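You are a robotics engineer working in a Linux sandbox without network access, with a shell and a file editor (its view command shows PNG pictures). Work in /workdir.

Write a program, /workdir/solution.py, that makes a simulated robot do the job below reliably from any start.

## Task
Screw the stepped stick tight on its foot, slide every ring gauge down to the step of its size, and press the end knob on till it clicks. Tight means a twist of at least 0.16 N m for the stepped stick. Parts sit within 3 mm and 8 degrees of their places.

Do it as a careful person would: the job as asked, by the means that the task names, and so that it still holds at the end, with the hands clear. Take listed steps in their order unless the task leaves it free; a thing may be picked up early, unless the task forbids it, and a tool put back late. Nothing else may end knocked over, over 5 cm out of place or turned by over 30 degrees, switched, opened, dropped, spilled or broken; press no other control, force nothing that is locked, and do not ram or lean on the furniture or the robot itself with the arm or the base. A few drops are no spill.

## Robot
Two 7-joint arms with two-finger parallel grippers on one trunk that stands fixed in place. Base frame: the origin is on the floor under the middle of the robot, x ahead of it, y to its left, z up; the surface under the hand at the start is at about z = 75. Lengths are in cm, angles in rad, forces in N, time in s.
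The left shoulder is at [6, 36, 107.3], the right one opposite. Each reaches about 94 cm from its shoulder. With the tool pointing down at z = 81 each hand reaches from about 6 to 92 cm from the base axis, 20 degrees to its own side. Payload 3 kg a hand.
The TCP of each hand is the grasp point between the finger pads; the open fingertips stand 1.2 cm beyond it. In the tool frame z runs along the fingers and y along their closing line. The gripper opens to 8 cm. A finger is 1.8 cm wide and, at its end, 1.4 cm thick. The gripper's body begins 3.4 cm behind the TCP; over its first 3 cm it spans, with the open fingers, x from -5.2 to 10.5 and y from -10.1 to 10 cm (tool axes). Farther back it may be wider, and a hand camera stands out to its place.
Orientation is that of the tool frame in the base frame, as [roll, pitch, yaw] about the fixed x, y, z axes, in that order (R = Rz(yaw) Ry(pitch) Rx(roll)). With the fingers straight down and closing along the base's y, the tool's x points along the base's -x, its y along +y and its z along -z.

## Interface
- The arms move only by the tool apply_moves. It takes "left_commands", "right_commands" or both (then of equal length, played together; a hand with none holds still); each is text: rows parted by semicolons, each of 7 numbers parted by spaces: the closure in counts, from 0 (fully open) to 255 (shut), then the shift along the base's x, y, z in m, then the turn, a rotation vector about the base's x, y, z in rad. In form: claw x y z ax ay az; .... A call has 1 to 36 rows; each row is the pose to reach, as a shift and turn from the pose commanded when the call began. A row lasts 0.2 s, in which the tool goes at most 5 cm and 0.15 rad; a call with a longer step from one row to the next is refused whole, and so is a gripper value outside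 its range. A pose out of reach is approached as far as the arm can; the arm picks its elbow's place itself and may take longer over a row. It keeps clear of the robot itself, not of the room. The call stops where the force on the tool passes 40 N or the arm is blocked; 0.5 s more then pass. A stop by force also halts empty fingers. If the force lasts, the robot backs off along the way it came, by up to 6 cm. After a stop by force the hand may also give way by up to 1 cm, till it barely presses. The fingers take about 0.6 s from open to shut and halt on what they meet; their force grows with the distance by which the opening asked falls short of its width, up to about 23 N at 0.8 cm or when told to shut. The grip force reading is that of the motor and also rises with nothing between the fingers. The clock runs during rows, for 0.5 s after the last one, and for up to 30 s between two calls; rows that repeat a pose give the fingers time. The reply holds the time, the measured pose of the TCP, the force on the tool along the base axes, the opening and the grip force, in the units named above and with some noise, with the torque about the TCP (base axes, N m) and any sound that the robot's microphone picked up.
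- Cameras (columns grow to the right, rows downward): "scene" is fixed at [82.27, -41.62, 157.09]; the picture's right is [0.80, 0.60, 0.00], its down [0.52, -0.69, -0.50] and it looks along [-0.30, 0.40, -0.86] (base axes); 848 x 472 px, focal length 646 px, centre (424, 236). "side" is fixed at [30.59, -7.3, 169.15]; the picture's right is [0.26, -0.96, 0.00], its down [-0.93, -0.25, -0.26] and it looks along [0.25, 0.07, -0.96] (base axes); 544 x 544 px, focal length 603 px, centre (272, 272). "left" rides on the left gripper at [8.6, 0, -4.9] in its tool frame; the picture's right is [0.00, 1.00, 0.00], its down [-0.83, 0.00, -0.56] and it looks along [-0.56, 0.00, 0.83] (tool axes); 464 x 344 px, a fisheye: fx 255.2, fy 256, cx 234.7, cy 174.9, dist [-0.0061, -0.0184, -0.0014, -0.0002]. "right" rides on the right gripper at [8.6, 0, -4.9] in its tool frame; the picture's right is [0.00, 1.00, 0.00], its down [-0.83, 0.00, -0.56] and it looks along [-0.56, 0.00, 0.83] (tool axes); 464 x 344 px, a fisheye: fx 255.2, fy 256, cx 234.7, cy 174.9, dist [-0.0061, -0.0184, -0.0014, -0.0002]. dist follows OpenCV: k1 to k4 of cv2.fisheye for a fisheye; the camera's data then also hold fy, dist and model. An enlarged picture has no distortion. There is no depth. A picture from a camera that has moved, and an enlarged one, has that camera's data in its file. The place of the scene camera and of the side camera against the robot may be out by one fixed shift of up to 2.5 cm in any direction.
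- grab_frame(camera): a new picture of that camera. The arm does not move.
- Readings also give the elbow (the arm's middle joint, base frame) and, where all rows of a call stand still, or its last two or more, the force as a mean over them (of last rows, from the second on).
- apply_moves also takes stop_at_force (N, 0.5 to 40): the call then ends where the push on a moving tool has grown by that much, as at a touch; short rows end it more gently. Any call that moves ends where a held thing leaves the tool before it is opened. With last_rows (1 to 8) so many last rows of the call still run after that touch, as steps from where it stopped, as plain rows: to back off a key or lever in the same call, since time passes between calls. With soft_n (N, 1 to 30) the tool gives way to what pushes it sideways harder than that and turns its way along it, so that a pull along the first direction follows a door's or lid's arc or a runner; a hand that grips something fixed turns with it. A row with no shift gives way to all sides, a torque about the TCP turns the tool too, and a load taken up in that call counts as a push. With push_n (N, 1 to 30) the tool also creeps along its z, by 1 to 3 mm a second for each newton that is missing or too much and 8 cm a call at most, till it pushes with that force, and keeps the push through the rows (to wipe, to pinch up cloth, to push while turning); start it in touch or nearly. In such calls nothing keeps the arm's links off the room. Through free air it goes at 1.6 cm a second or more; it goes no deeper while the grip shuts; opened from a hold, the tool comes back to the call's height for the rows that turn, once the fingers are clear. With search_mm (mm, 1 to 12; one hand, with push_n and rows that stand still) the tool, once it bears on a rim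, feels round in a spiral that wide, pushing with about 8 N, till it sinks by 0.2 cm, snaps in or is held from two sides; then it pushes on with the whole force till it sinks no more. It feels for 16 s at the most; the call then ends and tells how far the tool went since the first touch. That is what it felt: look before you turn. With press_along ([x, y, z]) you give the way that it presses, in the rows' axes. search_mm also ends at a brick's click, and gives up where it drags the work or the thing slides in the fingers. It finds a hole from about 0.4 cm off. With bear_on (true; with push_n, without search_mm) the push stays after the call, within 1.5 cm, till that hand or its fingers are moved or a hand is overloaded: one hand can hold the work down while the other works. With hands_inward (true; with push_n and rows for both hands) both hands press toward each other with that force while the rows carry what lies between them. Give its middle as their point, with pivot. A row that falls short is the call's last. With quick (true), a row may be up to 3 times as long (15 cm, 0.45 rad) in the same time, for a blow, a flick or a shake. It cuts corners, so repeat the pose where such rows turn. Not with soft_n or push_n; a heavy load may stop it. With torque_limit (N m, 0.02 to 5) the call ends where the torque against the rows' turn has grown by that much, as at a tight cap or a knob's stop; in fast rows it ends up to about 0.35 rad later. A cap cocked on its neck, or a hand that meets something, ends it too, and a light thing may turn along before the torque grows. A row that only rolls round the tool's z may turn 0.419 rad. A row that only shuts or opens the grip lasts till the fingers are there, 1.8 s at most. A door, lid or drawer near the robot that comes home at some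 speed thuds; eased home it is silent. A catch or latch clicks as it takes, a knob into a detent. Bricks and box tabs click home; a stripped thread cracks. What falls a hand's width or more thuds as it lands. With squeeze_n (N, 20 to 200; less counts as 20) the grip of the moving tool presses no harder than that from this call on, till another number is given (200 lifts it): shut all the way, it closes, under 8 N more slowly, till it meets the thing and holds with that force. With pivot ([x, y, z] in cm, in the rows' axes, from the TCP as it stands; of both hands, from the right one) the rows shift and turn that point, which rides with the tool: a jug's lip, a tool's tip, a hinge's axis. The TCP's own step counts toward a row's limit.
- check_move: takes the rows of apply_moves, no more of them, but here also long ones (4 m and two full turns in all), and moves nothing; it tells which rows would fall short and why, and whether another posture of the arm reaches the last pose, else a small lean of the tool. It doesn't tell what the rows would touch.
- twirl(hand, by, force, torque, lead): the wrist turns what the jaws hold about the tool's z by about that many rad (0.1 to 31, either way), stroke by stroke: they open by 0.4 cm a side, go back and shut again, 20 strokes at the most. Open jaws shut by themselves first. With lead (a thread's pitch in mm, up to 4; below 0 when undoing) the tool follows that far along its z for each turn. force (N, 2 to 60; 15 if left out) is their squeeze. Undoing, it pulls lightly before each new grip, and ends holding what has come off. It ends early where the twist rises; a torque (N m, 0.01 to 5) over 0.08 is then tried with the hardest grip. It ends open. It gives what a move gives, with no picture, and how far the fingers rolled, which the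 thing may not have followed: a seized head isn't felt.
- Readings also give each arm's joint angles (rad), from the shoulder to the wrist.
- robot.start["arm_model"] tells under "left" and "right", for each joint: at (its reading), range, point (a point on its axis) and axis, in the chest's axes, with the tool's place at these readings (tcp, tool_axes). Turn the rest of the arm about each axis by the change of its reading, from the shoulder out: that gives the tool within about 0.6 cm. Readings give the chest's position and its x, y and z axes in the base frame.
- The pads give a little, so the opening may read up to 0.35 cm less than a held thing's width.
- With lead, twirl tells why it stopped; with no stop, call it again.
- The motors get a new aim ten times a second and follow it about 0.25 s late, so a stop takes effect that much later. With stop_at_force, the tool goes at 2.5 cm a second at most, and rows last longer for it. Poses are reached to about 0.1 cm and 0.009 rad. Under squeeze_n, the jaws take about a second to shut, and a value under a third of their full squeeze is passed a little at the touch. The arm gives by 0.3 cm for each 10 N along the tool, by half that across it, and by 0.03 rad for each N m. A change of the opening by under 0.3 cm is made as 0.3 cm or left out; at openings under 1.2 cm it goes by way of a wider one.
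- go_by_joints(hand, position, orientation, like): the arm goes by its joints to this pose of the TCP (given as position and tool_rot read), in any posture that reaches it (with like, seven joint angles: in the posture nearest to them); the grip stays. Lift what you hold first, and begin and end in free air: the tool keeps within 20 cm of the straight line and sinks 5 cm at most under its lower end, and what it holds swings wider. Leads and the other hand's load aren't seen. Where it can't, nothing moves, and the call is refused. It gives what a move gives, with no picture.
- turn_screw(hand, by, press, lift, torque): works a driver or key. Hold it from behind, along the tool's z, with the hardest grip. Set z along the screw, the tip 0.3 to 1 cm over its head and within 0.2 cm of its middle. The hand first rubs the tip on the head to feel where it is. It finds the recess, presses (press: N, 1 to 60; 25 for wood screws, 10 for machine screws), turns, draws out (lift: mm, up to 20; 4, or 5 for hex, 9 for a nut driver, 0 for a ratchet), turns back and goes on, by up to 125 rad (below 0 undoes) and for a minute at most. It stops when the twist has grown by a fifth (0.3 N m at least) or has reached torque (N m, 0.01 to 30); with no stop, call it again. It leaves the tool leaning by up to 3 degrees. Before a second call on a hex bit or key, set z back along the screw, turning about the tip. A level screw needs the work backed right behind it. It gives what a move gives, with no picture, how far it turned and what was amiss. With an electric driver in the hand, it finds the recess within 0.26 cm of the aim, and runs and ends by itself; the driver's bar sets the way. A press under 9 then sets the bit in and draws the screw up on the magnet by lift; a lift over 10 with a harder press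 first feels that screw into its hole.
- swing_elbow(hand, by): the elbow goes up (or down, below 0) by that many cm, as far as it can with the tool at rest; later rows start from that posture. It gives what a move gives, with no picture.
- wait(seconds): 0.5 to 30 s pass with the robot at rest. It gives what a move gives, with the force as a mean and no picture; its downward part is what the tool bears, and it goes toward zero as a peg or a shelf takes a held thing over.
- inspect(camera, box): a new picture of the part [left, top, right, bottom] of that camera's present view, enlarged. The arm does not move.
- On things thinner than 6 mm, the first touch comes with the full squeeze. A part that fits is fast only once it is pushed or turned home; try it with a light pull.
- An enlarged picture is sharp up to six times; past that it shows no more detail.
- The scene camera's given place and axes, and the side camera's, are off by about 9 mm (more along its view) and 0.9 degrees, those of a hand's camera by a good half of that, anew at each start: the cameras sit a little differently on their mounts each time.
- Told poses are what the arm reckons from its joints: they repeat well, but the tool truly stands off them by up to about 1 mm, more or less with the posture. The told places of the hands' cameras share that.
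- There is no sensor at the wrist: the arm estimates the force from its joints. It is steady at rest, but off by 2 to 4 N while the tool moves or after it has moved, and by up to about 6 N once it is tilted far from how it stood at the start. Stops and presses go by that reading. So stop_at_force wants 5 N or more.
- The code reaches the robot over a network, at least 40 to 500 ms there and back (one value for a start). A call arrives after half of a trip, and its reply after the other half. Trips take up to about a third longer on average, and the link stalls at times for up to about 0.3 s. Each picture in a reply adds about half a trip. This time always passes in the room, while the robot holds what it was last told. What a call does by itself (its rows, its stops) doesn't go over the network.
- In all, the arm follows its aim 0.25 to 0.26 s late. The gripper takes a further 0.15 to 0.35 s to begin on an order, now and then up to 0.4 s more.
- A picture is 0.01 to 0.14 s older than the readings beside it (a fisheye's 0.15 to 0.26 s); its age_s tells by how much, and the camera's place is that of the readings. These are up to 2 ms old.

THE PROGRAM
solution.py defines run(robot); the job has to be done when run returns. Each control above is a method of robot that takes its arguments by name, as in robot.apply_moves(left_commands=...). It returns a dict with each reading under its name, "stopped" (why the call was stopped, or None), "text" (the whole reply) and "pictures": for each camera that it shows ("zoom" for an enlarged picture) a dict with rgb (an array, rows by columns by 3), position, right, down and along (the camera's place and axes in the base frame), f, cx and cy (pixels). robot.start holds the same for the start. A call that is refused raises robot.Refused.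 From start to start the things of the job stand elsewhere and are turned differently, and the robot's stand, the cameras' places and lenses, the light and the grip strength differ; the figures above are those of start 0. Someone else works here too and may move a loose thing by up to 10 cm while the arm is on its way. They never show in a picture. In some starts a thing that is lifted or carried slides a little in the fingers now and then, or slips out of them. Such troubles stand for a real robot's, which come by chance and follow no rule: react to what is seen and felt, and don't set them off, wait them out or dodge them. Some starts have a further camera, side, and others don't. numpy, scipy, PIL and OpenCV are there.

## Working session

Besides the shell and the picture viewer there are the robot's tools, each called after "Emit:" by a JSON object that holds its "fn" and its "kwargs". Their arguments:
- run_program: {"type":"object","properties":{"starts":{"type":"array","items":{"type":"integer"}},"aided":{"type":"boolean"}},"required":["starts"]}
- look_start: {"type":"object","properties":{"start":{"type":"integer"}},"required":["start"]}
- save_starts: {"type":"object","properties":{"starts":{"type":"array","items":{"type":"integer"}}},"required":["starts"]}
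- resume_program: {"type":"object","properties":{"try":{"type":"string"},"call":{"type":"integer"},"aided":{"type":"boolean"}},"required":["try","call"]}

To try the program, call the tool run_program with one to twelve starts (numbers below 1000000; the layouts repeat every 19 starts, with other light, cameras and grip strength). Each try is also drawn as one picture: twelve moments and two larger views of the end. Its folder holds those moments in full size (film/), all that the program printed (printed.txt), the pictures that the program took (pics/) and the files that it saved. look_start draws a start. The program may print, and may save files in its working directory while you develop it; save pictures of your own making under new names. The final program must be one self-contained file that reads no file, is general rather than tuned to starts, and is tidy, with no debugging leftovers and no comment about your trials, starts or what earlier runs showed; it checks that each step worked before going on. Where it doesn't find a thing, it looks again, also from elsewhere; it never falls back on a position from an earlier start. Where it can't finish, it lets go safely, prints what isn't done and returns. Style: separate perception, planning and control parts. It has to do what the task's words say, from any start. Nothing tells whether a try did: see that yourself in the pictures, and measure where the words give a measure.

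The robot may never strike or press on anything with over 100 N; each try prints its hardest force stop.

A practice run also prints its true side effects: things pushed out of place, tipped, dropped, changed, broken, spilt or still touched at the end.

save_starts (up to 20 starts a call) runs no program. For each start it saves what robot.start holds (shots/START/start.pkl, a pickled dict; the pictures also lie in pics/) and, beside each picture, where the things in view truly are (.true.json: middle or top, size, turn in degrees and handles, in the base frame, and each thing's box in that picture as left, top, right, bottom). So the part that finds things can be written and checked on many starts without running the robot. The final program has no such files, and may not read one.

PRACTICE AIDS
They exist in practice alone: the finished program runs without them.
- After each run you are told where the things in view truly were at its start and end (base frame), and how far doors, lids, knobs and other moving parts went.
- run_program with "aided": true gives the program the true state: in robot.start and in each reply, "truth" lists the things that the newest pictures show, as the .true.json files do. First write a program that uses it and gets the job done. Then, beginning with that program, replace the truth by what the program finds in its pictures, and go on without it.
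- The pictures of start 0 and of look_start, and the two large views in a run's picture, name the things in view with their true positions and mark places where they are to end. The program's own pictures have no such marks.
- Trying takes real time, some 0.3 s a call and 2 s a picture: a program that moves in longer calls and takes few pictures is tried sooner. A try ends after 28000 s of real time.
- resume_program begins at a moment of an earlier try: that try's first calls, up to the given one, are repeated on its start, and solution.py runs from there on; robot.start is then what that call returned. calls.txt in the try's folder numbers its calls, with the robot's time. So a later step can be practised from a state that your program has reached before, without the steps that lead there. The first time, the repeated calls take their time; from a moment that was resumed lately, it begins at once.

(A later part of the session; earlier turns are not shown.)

```bash
cd /workdir/dev; ls -la; wc -l p*.py wrap.py; cat build.sh; cat ed.py
```

```text
total 544
drwxr-xr-x 2 agent agent   4096 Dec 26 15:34 .
drwxr-xr-x 9 agent agent   4096 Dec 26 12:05 ..
-rwxr-xr-x 1 agent agent    295 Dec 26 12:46 build.sh
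-rw-r--r-- 1 agent agent    572 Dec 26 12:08 c0.py
-rw-r--r-- 1 agent agent   2496 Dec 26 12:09 c1.py
-rw-r--r-- 1 agent agent    509 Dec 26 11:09 dbg.py
-rw-r--r-- 1 agent agent   1762 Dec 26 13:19 dl.py
-rw-r--r-- 1 agent agent   1470 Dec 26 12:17 ds.py
-rw-r--r-- 1 agent agent   1429 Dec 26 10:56 e1.py
-rw-r--r-- 1 agent agent   1189 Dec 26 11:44 e10.py
-rw-r--r-- 1 agent agent   1454 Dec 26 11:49 e11.py
-rw-r--r-- 1 agent agent   2040 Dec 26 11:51 e12.py
-rw-r--r-- 1 agent agent   1145 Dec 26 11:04 e2.py
-rw-r--r-- 1 agent agent   1496 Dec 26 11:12 e3.py
-rw-r--r-- 1 agent agent   1424 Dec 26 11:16 e4.py
-rw-r--r-- 1 agent agent    974 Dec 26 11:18 e5.py
-rw-r--r-- 1 agent agent    598 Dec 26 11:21 e6.py
-rw-r--r-- 1 agent agent    902 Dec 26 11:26 e7.py
-rw-r--r-- 1 agent agent   2851 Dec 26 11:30 e8.py
-rw-r--r-- 1 agent agent   2258 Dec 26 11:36 e9.py
-rw-r--r-- 1 agent agent    366 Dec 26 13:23 ed.py
-rw-r--r-- 1 agent agent   4807 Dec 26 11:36 exp2.py
-rw-r--r-- 1 agent agent   4196 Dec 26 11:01 exp_base.py
-rw-r--r-- 1 agent agent 104105 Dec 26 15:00 final.py
-rw-r--r-- 1 agent agent   1428 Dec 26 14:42 k1.py
-rw-r--r-- 1 agent agent    718 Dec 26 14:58 k2.py
-rw-r--r-- 1 agent agent    775 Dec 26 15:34 k3.py
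-rw-r--r-- 1 agent agent  22651 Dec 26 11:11 lib.py
-rw-r--r-- 1 agent agent  22651 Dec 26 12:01 lib_old.py
-rw-r--r-- 1 agent agent    660 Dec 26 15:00 m1.py
-rw-r--r-- 1 agent agent    571 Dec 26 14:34 mk_close.py
-rw-r--r-- 1 agent agent   1193 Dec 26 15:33 mk_knob.py
-rw-r--r-- 1 agent agent    515 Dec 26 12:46 p0_head.py
-rw-r--r-- 1 agent agent   8103 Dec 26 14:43 p1_geom.py
-rw-r--r-- 1 agent agent   5867 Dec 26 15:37 p2_parts.py
-rw-r--r-- 1 agent agent   7991 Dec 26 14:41 p3_view.py
-rw-r--r-- 1 agent agent   3593 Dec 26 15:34 p4_colour.py
-rw-r--r-- 1 agent agent   8697 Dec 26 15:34 p5_fit.py
-rw-r--r-- 1 agent agent  13551 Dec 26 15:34 p6_find.py
-rw-r--r-- 1 agent agent   6233 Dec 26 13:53 p6_relief.py
-rw-r--r-- 1 agent agent   6739 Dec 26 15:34 p6_scene.py
-rw-r--r-- 1 agent agent  16335 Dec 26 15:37 p7_plan.py
-rw-r--r-- 1 agent agent   6703 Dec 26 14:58 p8_arm.py
-rw-r--r-- 1 agent agent  22309 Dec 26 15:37 p9_job.py
-rw-r--r-- 1 agent agent    944 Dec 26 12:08 sheet.py
-rw-r--r-- 1 agent agent    792 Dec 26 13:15 sheet2.py
-rw-r--r-- 1 agent agent    552 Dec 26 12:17 t_cal.py
-rw-r--r-- 1 agent agent    420 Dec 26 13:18 t_col.py
-rw-r--r-- 1 agent agent    559 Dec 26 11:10 t_col2.py
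-rw-r--r-- 1 agent agent   1131 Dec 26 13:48 t_elb.py
-rw-r--r-- 1 agent agent    715 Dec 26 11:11 t_foot.py
-rw-r--r-- 1 agent agent   1265 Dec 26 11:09 t_foot2.py
-rw-r--r-- 1 agent agent    549 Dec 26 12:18 t_guess.py
-rw-r--r-- 1 agent agent    460 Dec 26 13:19 t_ih.py
-rw-r--r-- 1 agent agent    989 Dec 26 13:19 t_ih2.py
-rw-r--r-- 1 agent agent    976 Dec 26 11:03 t_kin.py
-rw-r--r-- 1 agent agent   3246 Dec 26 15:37 t_legs.py
-rw-r--r-- 1 agent agent   1922 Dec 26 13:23 t_loc.py
-rw-r--r-- 1 agent agent    723 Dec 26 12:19 t_ov.py
-rw-r--r-- 1 agent agent   1289 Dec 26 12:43 t_p2.py
-rw-r--r-- 1 agent agent    730 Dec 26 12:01 t_park.py
-rw-r--r-- 1 agent agent   1212 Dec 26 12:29 t_peg.py
-rw-r--r-- 1 agent agent   2096 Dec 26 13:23 t_plan.py
-rw-r--r-- 1 agent agent   1650 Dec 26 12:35 t_rel.py
-rw-r--r-- 1 agent agent   1450 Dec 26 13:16 t_route.py
-rw-r--r-- 1 agent agent    716 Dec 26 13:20 t_seat.py
-rw-r--r-- 1 agent agent    762 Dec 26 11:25 t_shape.py
-rw-r--r-- 1 agent agent    751 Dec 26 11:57 t_shape2.py
-rw-r--r-- 1 agent agent   1114 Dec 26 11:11 t_stick.py
-rw-r--r-- 1 agent agent   2029 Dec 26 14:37 t_sv.py
-rw-r--r-- 1 agent agent    393 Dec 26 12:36 t_wood.py
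-rw-r--r-- 1 agent agent   1191 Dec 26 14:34 u1.py
-rw-r--r-- 1 agent agent   1395 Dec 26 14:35 u2.py
-rw-r--r-- 1 agent agent    585 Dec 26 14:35 u3.py
-rw-r--r-- 1 agent agent    712 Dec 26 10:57 v1.py
-rw-r--r-- 1 agent agent    837 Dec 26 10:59 v2.py
-rw-r--r-- 1 agent agent   5458 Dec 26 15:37 wrap.py
-rw-r--r-- 1 agent agent    632 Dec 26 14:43 x30.py
-rw-r--r-- 1 agent agent   1449 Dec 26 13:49 x_elb.py
    15 p0_head.py
   180 p1_geom.py
   112 p2_parts.py
   177 p3_view.py
   102 p4_colour.py
   159 p5_fit.py
   281 p6_find.py
   118 p6_relief.py
   138 p6_scene.py
   326 p7_plan.py
   138 p8_arm.py
   472 p9_job.py
    77 wrap.py
  2295 total
#!/bin/sh
cd /workdir/dev
cat p0_head.py p1_geom.py p2_parts.py p3_view.py p4_colour.py p5_fit.py p6_find.py p6_relief.py p6_scene.py p7_plan.py p8_arm.py p9_job.py > final.py
cat final.py "$@" > ../solution.py
python3 -c "import runpy; runpy.run_path('/workdir/solution.py')" && wc -l final.py
def sub(fn,a,b):
    s=open(fn).read(); assert s.count(a)==1,(fn,a,s.count(a)); open(fn,'w').write(s.replace(a,b))
def between(fn,a,b,new):
    "replace from the start of a up to the start of b (None: end)"
    s=open(fn).read(); assert s.count(a)==1,(fn,a,s.count(a)); i=s.index(a); j=len(s) if b is None else s.index(b,i+1)
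    open(fn,'w').write(s[:i]+new+s[j:])
```

```bash
cd /workdir/dev; cat p0_head.py p1_geom.py p2_parts.py p3_view.py p4_colour.py
```

```text
"""Assemble the gauge stand: screw on the stepped stick, slide the ring gauges down, press on the end knob.

The file has these parts: geometry, what is known of the parts and the gripper, perception, planning,
control, and the job itself. Lengths are in cm and angles in rad unless a name says otherwise.
"""
import contextlib
import functools
import itertools
from dataclasses import dataclass, field, replace

import cv2
import numpy as np
from scipy import ndimage
from scipy.spatial.transform import Rotation


# ======================================================================================================
# Geometry
# ======================================================================================================

UP = np.array([0.0, 0.0, 1.0])
FINGERS_DOWN = np.diag([1.0, -1.0, -1.0])
STRETCHED_ELBOW = 0.55


def unit(v):
    v = np.asarray(v, float)
    return v / np.maximum(np.linalg.norm(v, axis=-1, keepdims=True), 1e-12)


def turn(vector):
    """Rotation matrix of a rotation vector."""
    return Rotation.from_rotvec(np.asarray(vector, float)).as_matrix()


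def turn_vector(matrix):
    return Rotation.from_matrix(matrix).as_rotvec()


def turn_onto(a, b):
    """Shortest rotation that takes direction a onto direction b."""
    normal = np.cross(a, b)
    if np.linalg.norm(normal) < 1e-9:
        normal = across(a)[0]
    return turn(unit(normal) * angle_between(a, b))


def angle_between(a, b):
    return float(np.arctan2(np.linalg.norm(np.cross(a, b)), np.dot(a, b)))


def across(axis):
    """Two unit vectors square to the axis; the first is level."""
    first = np.cross(UP, axis)
    first = unit(first) if np.linalg.norm(first) > 1e-6 else np.array([1.0, 0.0, 0.0])
    return first, np.cross(axis, first)


def wrap(angle):
    return (angle + np.pi) % (2 * np.pi) - np.pi


def level(heading):
    return np.array([np.cos(heading), np.sin(heading), 0.0])


def tool_axes(heading, tilt):
    """Fingers down, camera toward the heading, then tilted so that the camera's side rises."""
    return turn(np.multiply.outer(heading, UP)) @ FINGERS_DOWN @ turn(np.multiply.outer(tilt, [0.0, 1.0, 0.0]))


def all_pairs(first, second):
    """Every combination of two lists of degrees, as two arrays in rad."""
    return np.radians(np.array(list(itertools.product(first, second)), float).T)


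@dataclass(frozen=True)
class Pose:
    p: np.ndarray
    R: np.ndarray

    def to_world(self, points):
        return np.asarray(points) @ self.R.T + self.p

    def to_local(self, points):
        return (np.asarray(points) - self.p) @ self.R

    def shifted(self, shift):
        return Pose(self.p + shift, self.R)

    def swing_and_twist(self):
        """The tool's lean from straight down (a level rotation vector) and its heading before that lean."""
        lean = turn_onto(-UP, self.R[:, 2])
        x = lean.T @ self.R[:, 0]
        return turn_vector(lean), float(np.arctan2(x[1], x[0]))


def poses_between(start, goal, laps=0, step=4.0, step_angle=0.13):
    """Evenly spaced poses after start up to goal; laps adds whole turns about the upright."""
    swing0, twist0 = start.swing_and_twist()
    swing1, twist1 = goal.swing_and_twist()
    twist = wrap(twist1 - twist0) + 2 * np.pi * laps
    angle = np.linalg.norm(swing1 - swing0) + abs(twist)
    count = int(max(1, np.ceil(np.linalg.norm(goal.p - start.p) / step), np.ceil(angle / step_angle)))
    share = np.arange(1, count + 1)[:, None] / count
    axes = turn(swing0 + share * (swing1 - swing0)) @ turn((twist0 + share * twist) * UP) @ FINGERS_DOWN
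    return [Pose(p, R) for p, R in zip(start.p + share * (goal.p - start.p), axes)]


class Kinematics:
    """One arm's joints, worked for many postures at a time."""

    def __init__(self, model, chest_position, chest_axes):
        chest = Pose(np.array(chest_position, float), np.array(chest_axes, float).T)
        self.rest = np.array(model["at"], float)
        self.low, self.high = np.array(model["range"], float).T
        self.points = chest.to_world(model["point"])
        self.axes = unit(np.array(model["axis"], float) @ chest.R.T)
        axes = Rotation.from_matrix(chest.R @ np.array(model["tool_axes"], float).T).as_matrix()
        self.tool = Pose(chest.to_world(model["tcp"]), axes)
        self.shoulder = self.points[0]
        self.cross = np.array([np.cross(axis, np.eye(3)).T for axis in self.axes])

    def forward(self, joints):
        """For N postures: the TCP, the tool's axes, and each joint's point and axis."""
        delta = np.atleast_2d(joints) - self.rest
        R = np.broadcast_to(np.eye(3), (len(delta), 3, 3))
        shift = np.zeros((len(delta), 3))
        points, axes = np.empty((2, len(delta), 7, 3))
        for j, (point, axis, K) in enumerate(zip(self.points, self.axes, self.cross)):
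            points[:, j], axes[:, j] = R @ point + shift, R @ axis
            angle = delta[:, j, None, None]
            R = R @ (np.eye(3) + np.sin(angle) * K + (1 - np.cos(angle)) * (K @ K))
            shift = points[:, j] - R @ point
        return R @ self.tool.p + shift, R @ self.tool.R, points, axes

    def solve(self, positions, rotations, seeds, rounds=12):
        """Postures near the seeds for N poses, and whether each is reached."""
        joints = np.array(np.broadcast_to(seeds, (len(positions), 7)))
        for _ in range(rounds + 1):
            tcp, R, points, axes = self.forward(joints)
            miss = np.hstack([(positions - tcp) / 30, turn_vector(rotations @ R.transpose(0, 2, 1))])
            size = np.linalg.norm(miss, axis=1)
            if size.max() < 1e-3:
                break
            J = np.concatenate([np.cross(axes, tcp[:, None] - points) / 30, axes], axis=2)
            gain = np.linalg.solve(J.transpose(0, 2, 1) @ J + 2e-3 * np.eye(6), miss[..., None])
            step = (J @ gain)[..., 0]
            step *= np.minimum(1, 0.5 / np.maximum(np.abs(step).max(axis=1, keepdims=True), 1e-9))
            joints = np.clip(joints + step, self.low + 0.02, self.high - 0.02)
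            joints[:, 3] = np.maximum(joints[:, 3], STRETCHED_ELBOW)
        return joints, size < 4e-3

    def slack(self, joints):
        """How far each posture is from a joint's end or a stretched elbow."""
        room = np.minimum(joints - self.low, self.high - joints).min(axis=-1)
        return np.minimum(room, joints[..., 3] - STRETCHED_ELBOW)

    def elbow_up(self, positions, rotations):
        """Postures with the elbow up for N poses, and whether each is reached."""
        wrist = positions - 20 * rotations[:, :, 2] - self.shoulder
        bearing = np.arctan2(wrist[:, 1], wrist[:, 0])
        seeds = np.tile([0.0, 0.5, 0.0, 1.7, 0.0, 1.1, 0.0], (len(positions), 1))
        seeds[:, 0] = bearing * np.sign(self.axes[0, 2])
        _, R, _, axes = self.forward(seeds)
        lean = np.cross(R[:, :, 2], rotations[:, :, 2])
        cosine = np.sum(R[:, :, 2] * rotations[:, :, 2], axis=1)
        R = turn(unit(lean) * np.arccos(np.clip(cosine, -1, 1))[:, None]) @ R
        roll = np.arctan2(np.sum(R[:, :, 1] * rotations[:, :, 0], axis=1),
                          np.sum(R[:, :, 0] * rotations[:, :, 0], axis=1))
        middle = (self.low[6] + self.high[6]) / 2
        seeds[:, 6] = middle + wrap(roll * np.sign(self.axes[6] @ self.tool.R[:, 2]) - middle)
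        return self.solve(positions, rotations, seeds, rounds=20)

    def swivelled(self, joints):
        """Postures close to this one that leave the tool where it is, the nearest to elbow up first."""
        tcp, R, _, _ = self.forward(joints)
        to_usual = (self.elbow_up(tcp, R)[0][0] - joints) * (1, 1, 1, 0, 0, 0, 0)
        seeds = joints + np.vstack([np.outer([1.0, 0.7, 0.4, 0.0], to_usual),
                                    np.outer([-0.3, 0.3, -0.6, 0.6, -0.9, 0.9], [1, 0, -1, 0, 0, 0, 0])])
        postures, reached = self.solve(tcp.repeat(len(seeds), axis=0), R.repeat(len(seeds), axis=0), seeds)
        sway = np.linalg.norm(self.forward((postures + joints) / 2)[0] - tcp, axis=1)
        close = reached & (sway < 6.0) & (np.abs(postures - joints).max(axis=1) < 1.4)
        return sorted(postures[close], key=lambda posture: np.linalg.norm((posture - joints - to_usual)[:3]))

    def along(self, joints, path):
        """The postures along a path of poses, or None if the arm can't follow it."""
        postures = []
        for pose in path:
            joints, reached = self.solve(pose.p[None], pose.R[None], joints, rounds=6)
            if not reached[0]:
                return None
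            postures.append(joints[0])
        return np.array(postures)


# ======================================================================================================
# What is known of the parts and the gripper
# ======================================================================================================

class Shape:
    """A turned shape, given by its profile as (height, radius) from its lower end.

    bore is the radius of a hole right through, grip the stretch of heights that the pads are to take,
    and seat the height on the stick at which its lower end belongs."""

    def __init__(self, name, profile, bore=0.0, grip=None, seat=None):
        self.name, self.bore, self.grip, self.seat = name, bore, grip, seat
        self.profile = np.array(profile, float)
        self.slabs = np.array([(a[0], b[0], a[1], b[1]) for a, b in zip(profile, profile[1:]) if b[0] > a[0]])
        self.length = self.profile[-1, 0]
        self.radius = self.profile[:, 1].max()
        self.surface = self.points_apart(0.13)
        self.sparse_surface = self.points_apart(0.6)

    def radius_at(self, height):
        return float(np.interp(height, *self.profile.T))

    def height_at(self, radii):
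        """How high the shape reaches at these distances from its axis."""
        heights = np.linspace(self.length, 0, 300)
        reach = np.maximum.accumulate(np.interp(heights, *self.profile.T))
        return np.append(heights, 0.0)[np.searchsorted(reach, radii)]

    def points_apart(self, spacing):
        corners = np.vstack([(0, self.bore), self.profile, (self.length, self.bore)])
        line = np.vstack([np.linspace(a, b, int(np.linalg.norm(b - a) / spacing) + 2)[1:]
                          for a, b in zip(corners, corners[1:])])
        return np.vstack([circle(radius, int(6.3 * radius / spacing) + 3) + UP * z for z, radius in line])


def circle(radius, count):
    angle = np.linspace(0, 2 * np.pi, count, endpoint=False)
    return radius * np.stack([np.cos(angle), np.sin(angle), 0 * angle], axis=1)


TABLE = 75.0
COLLAR, STEP, STEP_COUNT, RING_HEIGHT = 1.8, 1.6, 7, 0.9
BOSS_TOP, STUD_TOP, THREAD_PITCH_MM = 1.6, 2.7, 1.25
BOARD_TOP, PEG_RADIUS = 1.0, 0.45
LEAFLET_TOP, LEAFLET_SLOPE = 27.0, 1.38

# The two wooden boards: their sides, the top of their pegs, and where pegs may stand whichever way round they lie.
BOARDS = [((16, 16), 1.6, [(x, y) for x in (-5.5, 0, 5.5) for y in (-5.5, 0, 5.5) if x or y]
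           + [(-2.75, 0), (2.75, 0), (0, -2.75), (0, 2.75)]),
          ((8, 14), 2.0, [(0, -3.5), (0, 3.5)])]


def stick_profile():
    profile = [(0, 1.62), (0.08, 1.7), (COLLAR - 0.08, 1.7), (COLLAR, 1.62), (COLLAR, 1.165)]
    for k in range(STEP_COUNT):
        top, radius = COLLAR + STEP * (k + 1), 1.165 - 0.1 * k
        profile += [(top - 0.1, radius), (top, radius - 0.1)]
    return profile + [(13.0, 0.35), (13.8, 0.35), (13.9, 0.25)]


FOOT = Shape("foot", [(0, 4.8), (0.65, 4.8), (0.8, 4.65), (0.8, 2.1), (BOSS_TOP - 0.1, 2.1), (BOSS_TOP, 2.0),
                      (BOSS_TOP, 0.4), (STUD_TOP, 0.4)])
STICK = Shape("stepped stick", stick_profile(), grip=(11.9, 12.9), seat=0.0)
STICK_BALANCE = (3.9, 4.9)
KNOB = Shape("end knob", [(0, 0.95), (1.45, 0.95), (1.57, 0.92), (1.68, 0.82), (1.77, 0.67), (1.84, 0.48), (1.9, 0.1)],
             grip=(0.8, 1.45), seat=13.05)
KNOB_GROOVE = 0.9
RINGS = [Shape(f"{colour} ring gauge", [(0, 1.47 - 0.1 * k), (RING_HEIGHT, 1.47 - 0.1 * k)], bore=1.2 - 0.1 * k,
               grip=(0.0, RING_HEIGHT), seat=COLLAR + STEP * k)
         for k, colour in enumerate(["blue", "orange", "green", "purple", "yellow", "red", "teal"])]
LOOSE = [STICK, *RINGS, KNOB]


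def hull_points(sections, spacing):
    """Points on the skin of a body whose sections are rectangles (z, x from, x to, y from, y to)."""
    sections = np.array(sections, float)
    layers = np.vstack([np.linspace(a, b, int(np.abs(b - a).max() / spacing) + 2)
                        for a, b in zip(sections, sections[1:])])
    points = []
    for k, (z, x0, x1, y0, y1) in enumerate(layers):
        xs, ys = (np.linspace(a, b, 2 * int(abs(b - a) / spacing / 2 + 0.9) + 1) for a, b in ((x0, x1), (y0, y1)))
        points += [(x, y, z) for x in xs for y in ys if k == 0 or x in (x0, x1) or y in (y0, y1)]
    return np.unique(np.array(points), axis=0)


HAND_BODY = np.vstack([
    hull_points([(-3.4, -1.3, 1.3, -10, 10), (-4.7, -1.9, 1.9, -10, 10), (-8, -2.6, 2.6, -10, 10),
                 (-10, -3.1, 3.1, -10, 10)], 1.0),                                          # housing
    hull_points([(-3.8, -5.2, -2.8, -1.8, 1.8), (-7.6, -5.2, -2.8, -1.8, 1.8)], 0.7),       # box at its back
    hull_points([(-3.3, 8.6, 9.3, -1.5, 1.5), (-5.3, 6.8, 10.6, -1.5, 1.5), (-7.3, 8, 8.8, -1.5, 1.5)], 0.7),
    hull_points([(-5.9, 7.4, 8.6, -0.6, 0.6), (-9.6, 2.0, 3.2, -0.6, 0.6)], 0.6),           # camera and its stalk
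    *(circle(5.5, 30) - UP * depth for depth in np.arange(11.0, 28.0, 1.5))])               # wrist

# The radii of balls around the forearm, evenly spaced from the elbow to the wrist.
FOREARM = np.array([10.5, 8.5, 7.0, 6.0, 6.0, 6.0, 6.0, 5.5, 5.5])


@functools.lru_cache(maxsize=None)
def finger_points(opening, shut_to=None):
    """Points on both fingers at an opening, and on the way they go when they shut to a narrower one."""
    inner, outer = (shut_to or opening) / 2, opening / 2
    one = hull_points([(1.2, -0.7, 0.7, inner, outer + 1.4), (1.0, -0.9, 0.9, inner, outer + 1.4),
                       (-0.6, -0.9, 0.9, inner, outer + 1.5), (-2.0, -1.0, 1.0, inner + 1.0, outer + 2.6),
                       (-3.4, -1.0, 1.0, inner + 1.0, outer + 2.6)], 0.45)
    return np.vstack([one, one * (1, -1, 1)])


def on_pads(points):
    """Which points (tool frame) lie well within the pads, seen along the closing line."""
    x, z = np.abs(points[..., 0]), np.abs(points[..., 2] - 0.3)
    return (x < 0.78) & (z < 0.78) & (x + z < 1.4)

# ======================================================================================================
# Perception: pictures and parts
# ======================================================================================================

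class Mount:
    """How a camera truly sits against its told place, and the colour cast of its pictures.

    offset is what the arm that carries it must add to its told positions to agree with the other arm."""

    def __init__(self):
        self.error = np.zeros(6)
        self.offset = np.zeros(3)
        self.cast = np.zeros(2)

    def correct(self, told, extra=0.0):
        error = self.error + extra
        return Pose(told.to_world(error[:3]) + self.offset, told.R @ turn(error[3:]))


def camera_pose(picture):
    axes = np.array([picture["right"], picture["down"], picture["along"]], float).T
    return Pose(np.array(picture["position"], float), Rotation.from_matrix(axes).as_matrix())


class View:
    """A picture without distortion, and its camera."""

    def __init__(self, rgb, told, focal, centre, mount):
        self.rgb, self.told, self.focal, self.mount = rgb, told, focal, mount
        self.centre = np.array(centre, float) - 0.5
        self.size = np.array(rgb.shape[1::-1])
        self.maps = {}

    @property
    def pose(self):
        return self.mount.correct(self.told)

    def project(self, points, pose=None):
        local = (pose or self.pose).to_local(points)
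        flat, depth = local[..., :2], local[..., 2:]
        return np.where(depth > 0.5, flat / np.maximum(depth, 0.5), 50.0) * self.focal + self.centre

    def rays(self, pixels):
        image = (np.asarray(pixels, float) - self.centre) / self.focal
        return unit(np.concatenate([image, np.ones(image.shape[:-1] + (1,))], axis=-1)) @ self.pose.R.T

    def at_height(self, pixels, z):
        rays, eye = self.rays(pixels), self.pose.p
        return eye + rays * ((z - eye[2]) / np.minimum(rays[..., 2:], -1e-3))

    def inside(self, pixels, border=0):
        return np.all((pixels >= border) & (pixels <= self.size - 1 - border), axis=-1)

    def scale_at(self, point):
        """Pixels to the cm at a point."""
        return self.focal / self.pose.to_local(point)[2]


def once_per_view(make):
    """Keep the latest map that a function has made of a view with that view."""
    @functools.wraps(make)
    def kept(view, *arguments):
        if make not in view.maps or view.maps[make][0] != arguments:
            view.maps[make] = arguments, make(view, *arguments)
        return view.maps[make][1]
    return kept


def sample(image, pixels):
    """The image's values at any array of pixel places."""
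    pixels = np.asarray(pixels, np.float32)
    flat = pixels.reshape(-1, 2)
    padded = np.resize(flat, (-(-len(flat) // 1024), 1024, 2))
    values = cv2.remap(image, padded, None, cv2.INTER_LINEAR, borderMode=cv2.BORDER_REPLICATE)
    return values.reshape((-1,) + image.shape[2:])[:len(flat)].reshape(pixels.shape[:-1] + image.shape[2:])


@dataclass(frozen=True)
class Part:
    """A turned part at a place: its shape, the middle of its lower end and its axis."""
    shape: Shape
    origin: np.ndarray
    axis: np.ndarray

    @classmethod
    def around(cls, shape, middle, axis):
        return cls(shape, middle - axis * shape.length / 2, axis)

    def at(self, height):
        return self.origin + height * self.axis

    @property
    def middle(self):
        return self.at(self.shape.length / 2)

    @property
    def tilt(self):
        return angle_between(self.axis, UP)

    @property
    def lies(self):
        return self.tilt > 0.6

    @property
    def frame(self):
        return Pose(self.origin, np.array([*across(self.axis), self.axis]).T)

    def flipped(self):
        return Part.around(self.shape, self.middle, -self.axis)

    def moved(self, change):
        """Shifted by the first three numbers and leaned about its middle by the last two."""
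        return Part.around(self.shape, self.middle + change[:3], unit(self.axis + change[3:] @ across(self.axis)))

    def seen_from(self, pose):
        return Part(self.shape, pose.to_local(self.origin), self.axis @ pose.R)

    def carried_by(self, pose):
        return Part(self.shape, pose.to_world(self.origin), pose.R @ self.axis)

    def hit_by(self, starts, rays):
        """Which of the rays meet the part."""
        frame = self.frame
        starts, rays = frame.to_local(starts)[..., None, :], (rays @ frame.R)[..., None, :]
        z, dz = starts[..., 2], np.where(np.abs(rays[..., 2]) < 1e-6, 1e-6, rays[..., 2])
        a, b, c = (np.sum((u * v)[..., :2], axis=-1) for u, v in ((rays, rays), (rays, starts), (starts, starts)))
        low, high, r_low, r_high = self.shape.slabs.T
        enter, leave = np.maximum(np.sort([(low - z) / dz, (high - z) / dz], axis=0), 0)
        slope = (r_high - r_low) / (high - low)
        r, dr = r_low + slope * (z - low), slope * dz
        A, B, C = a - dr ** 2, b - r * dr, c - r ** 2
        nearest = np.clip(-B / np.where(np.abs(A) < 1e-9, 1e-9, A), enter, leave)
        within = np.any([(A * t + 2 * B) * t + C < 0 for t in (enter, leave, nearest)], axis=0)
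        beside_bore = np.any([(a * t + 2 * b) * t + c > self.shape.bore ** 2 for t in (enter, leave)], axis=0)
        return np.any(within & beside_bore & (leave > enter), axis=-1)

    def rim_points(self, rims, spacing):
        """Points on rims, the rim's direction at each, and the direction that leads off the material."""
        frame = self.frame
        circles = [circle(1.0, int(np.clip(6.3 * radius / spacing, 16, 120))) @ frame.R.T for _, radius in rims]
        points = np.vstack([self.at(z) + radius * out for (z, radius), out in zip(rims, circles)])
        off = np.vstack([out * (-1 if radius == self.shape.bore else 1) for (_, radius), out in zip(rims, circles)])
        return points, np.cross(self.axis, off), off

    def silhouette(self, eye, spacing=0.12):
        """Points of the part's outline as seen from the eye, and the outward direction at each."""
        start = eye - self.origin
        height = start @ self.axis
        distance = max(np.linalg.norm(start - height * self.axis), 1e-6)
        toward = unit(start - height * self.axis)
        holes = [(0, self.shape.bore), (self.shape.length, self.shape.bore)] if self.shape.bore else []
        points, tangents, _ = ([rows] for rows in self.rim_points([*self.shape.profile, *holes], spacing))
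        for low, high, r_low, r_high in self.shape.slabs:
            slope = (r_high - r_low) / (high - low)
            cosine = (r_low + slope * (height - low)) / distance
            count = int((high - low) * distance / np.linalg.norm(start) / spacing)
            if abs(cosine) < 1 and count:
                z = low + (high - low) * (np.arange(count)[:, None] + 0.5) / count
                for sign in (1, -1):
                    out = cosine * toward + sign * np.sqrt(1 - cosine ** 2) * np.cross(self.axis, toward)
                    points.append(self.origin + z * self.axis + (r_low + slope * (z - low)) * out)
                    tangents.append(np.tile(self.axis + slope * out, (count, 1)))
        points, tangents = np.vstack(points), np.vstack(tangents)
        normals = unit(np.cross(points - eye, tangents))
        ahead, behind = (self.hit_by(eye, unit(points + nudge * normals - eye)) for nudge in (0.004, -0.004))
        normals[ahead] *= -1
        return points[ahead != behind], normals[ahead != behind]

    def visible_rims(self, eye, rims, spacing=0.12):
        """The points of these rims that the eye sees, and the direction off the material at each."""
        points, tangents, off = self.rim_points(rims, spacing)
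        back = unit(eye - points)
        normals = unit(np.cross(back, tangents))
        normals *= np.sign(np.sum(normals * off, axis=1))[:, None]
        seen = ~self.hit_by(points + 0.01 * back + 0.005 * off, back)
        return points[seen], normals[seen]

# ======================================================================================================
# Perception: colours
# ======================================================================================================

TABLE_TINT = np.array([0.26, -0.29])
USUAL_BRIGHTNESS = 95.0

# For each ring: in which direction (degrees) its tint lies from the table's, within how much, and how far at least.
RING_TINTS = dict(zip(RINGS, [(130, 18, 0.62), (299, 16, 0.25), (215, 22, 0.3), (68, 20, 0.3), (263, 18, 0.25),
                              (0, 22, 0.3), (175, 14, 0.45)]))


def ramp(value, zero, one):
    return np.clip((value - zero) / (one - zero), 0, 1).astype(np.float32)


@once_per_view
def smooth(view):
    return cv2.GaussianBlur(view.rgb.astype(np.float32), (0, 0), 0.8)


def raw_tint(colour):
    """Red and blue against green, in logarithms: it does not change with shade, and grey is zero."""
    log = np.log(colour + 6)
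    return log[..., [0, 2]] - log[..., [1]]


def colour_cast(view):
    """The cast of a camera, from a picture that shows mostly table."""
    tints, cast = raw_tint(smooth(view)).reshape(-1, 2) - TABLE_TINT, np.zeros(2)
    for spread in (0.22, 0.12, 0.06, 0.05):
        near = tints[np.linalg.norm(tints - cast, axis=1) < spread]
        cast = np.median(near, axis=0) if len(near) else cast
    return cast


@once_per_view
def tint(view):
    return (raw_tint(smooth(view)) - view.mount.cast).astype(np.float32)


@once_per_view
def off_wood(view):
    """For each pixel how far its tint is from the table's, and in which direction (degrees)."""
    a, b = np.moveaxis(tint(view) - TABLE_TINT, -1, 0)
    return np.hypot(a, b), np.degrees(np.arctan2(b, a))


@once_per_view
def table_brightness(view):
    green = smooth(view)[..., 1]
    wood = green[(off_wood(view)[0] < 0.06) & (green > 35)]
    return np.median(wood) if len(wood) > 4000 else USUAL_BRIGHTNESS


@once_per_view
def lightness(view):
    """Brightness with the table's in this picture as 1."""
    return smooth(view)[..., 1] / table_brightness(view)


@once_per_view
def greyness(view):
    return ramp(np.linalg.norm(tint(view), axis=-1), 0.30, 0.17)


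@once_per_view
def looks_wooden(view):
    coloured = ramp(np.linalg.norm(tint(view), axis=-1), 0.22, 0.28)
    return coloured * ramp(off_wood(view)[0], 0.27, 0.2) * ramp(lightness(view), 0.12, 0.22)


@once_per_view
def looks_dark(view):
    dull = ramp(np.linalg.norm(tint(view), axis=-1), 0.5, 0.4)
    return np.maximum(greyness(view) * ramp(lightness(view), 1.5, 1.1), dull * ramp(lightness(view), 0.55, 0.35))


@once_per_view
def looks_metal(view):
    return greyness(view) * ramp(lightness(view), 0.5, 0.9)


@once_per_view
def has_tint_of(view, ring):
    direction, spread, least = RING_TINTS[ring]
    distance, angle = off_wood(view)
    return ramp(distance, least - 0.1, least + 0.05) * ramp(np.abs((angle - direction + 180) % 360 - 180),
                                                            spread + 8, spread - 2)


@once_per_view
def looks_like(view, shape):
    """For each pixel how much it looks like the part; of a ring, the bright face most."""
    if shape in RING_TINTS:
        tinted, brightness = has_tint_of(view, shape), smooth(view).max(axis=-1)
        face = np.percentile(brightness[tinted > 0.5], 90) if (tinted > 0.5).any() else 255
        return tinted * ramp(brightness, -0.3 * face, face)
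    if shape is KNOB:
        return looks_dark(view) * ramp(np.log(lightness(view) + 0.02), 0.5, -1.9)
    return looks_metal(view) if shape is STICK else looks_dark(view)
```

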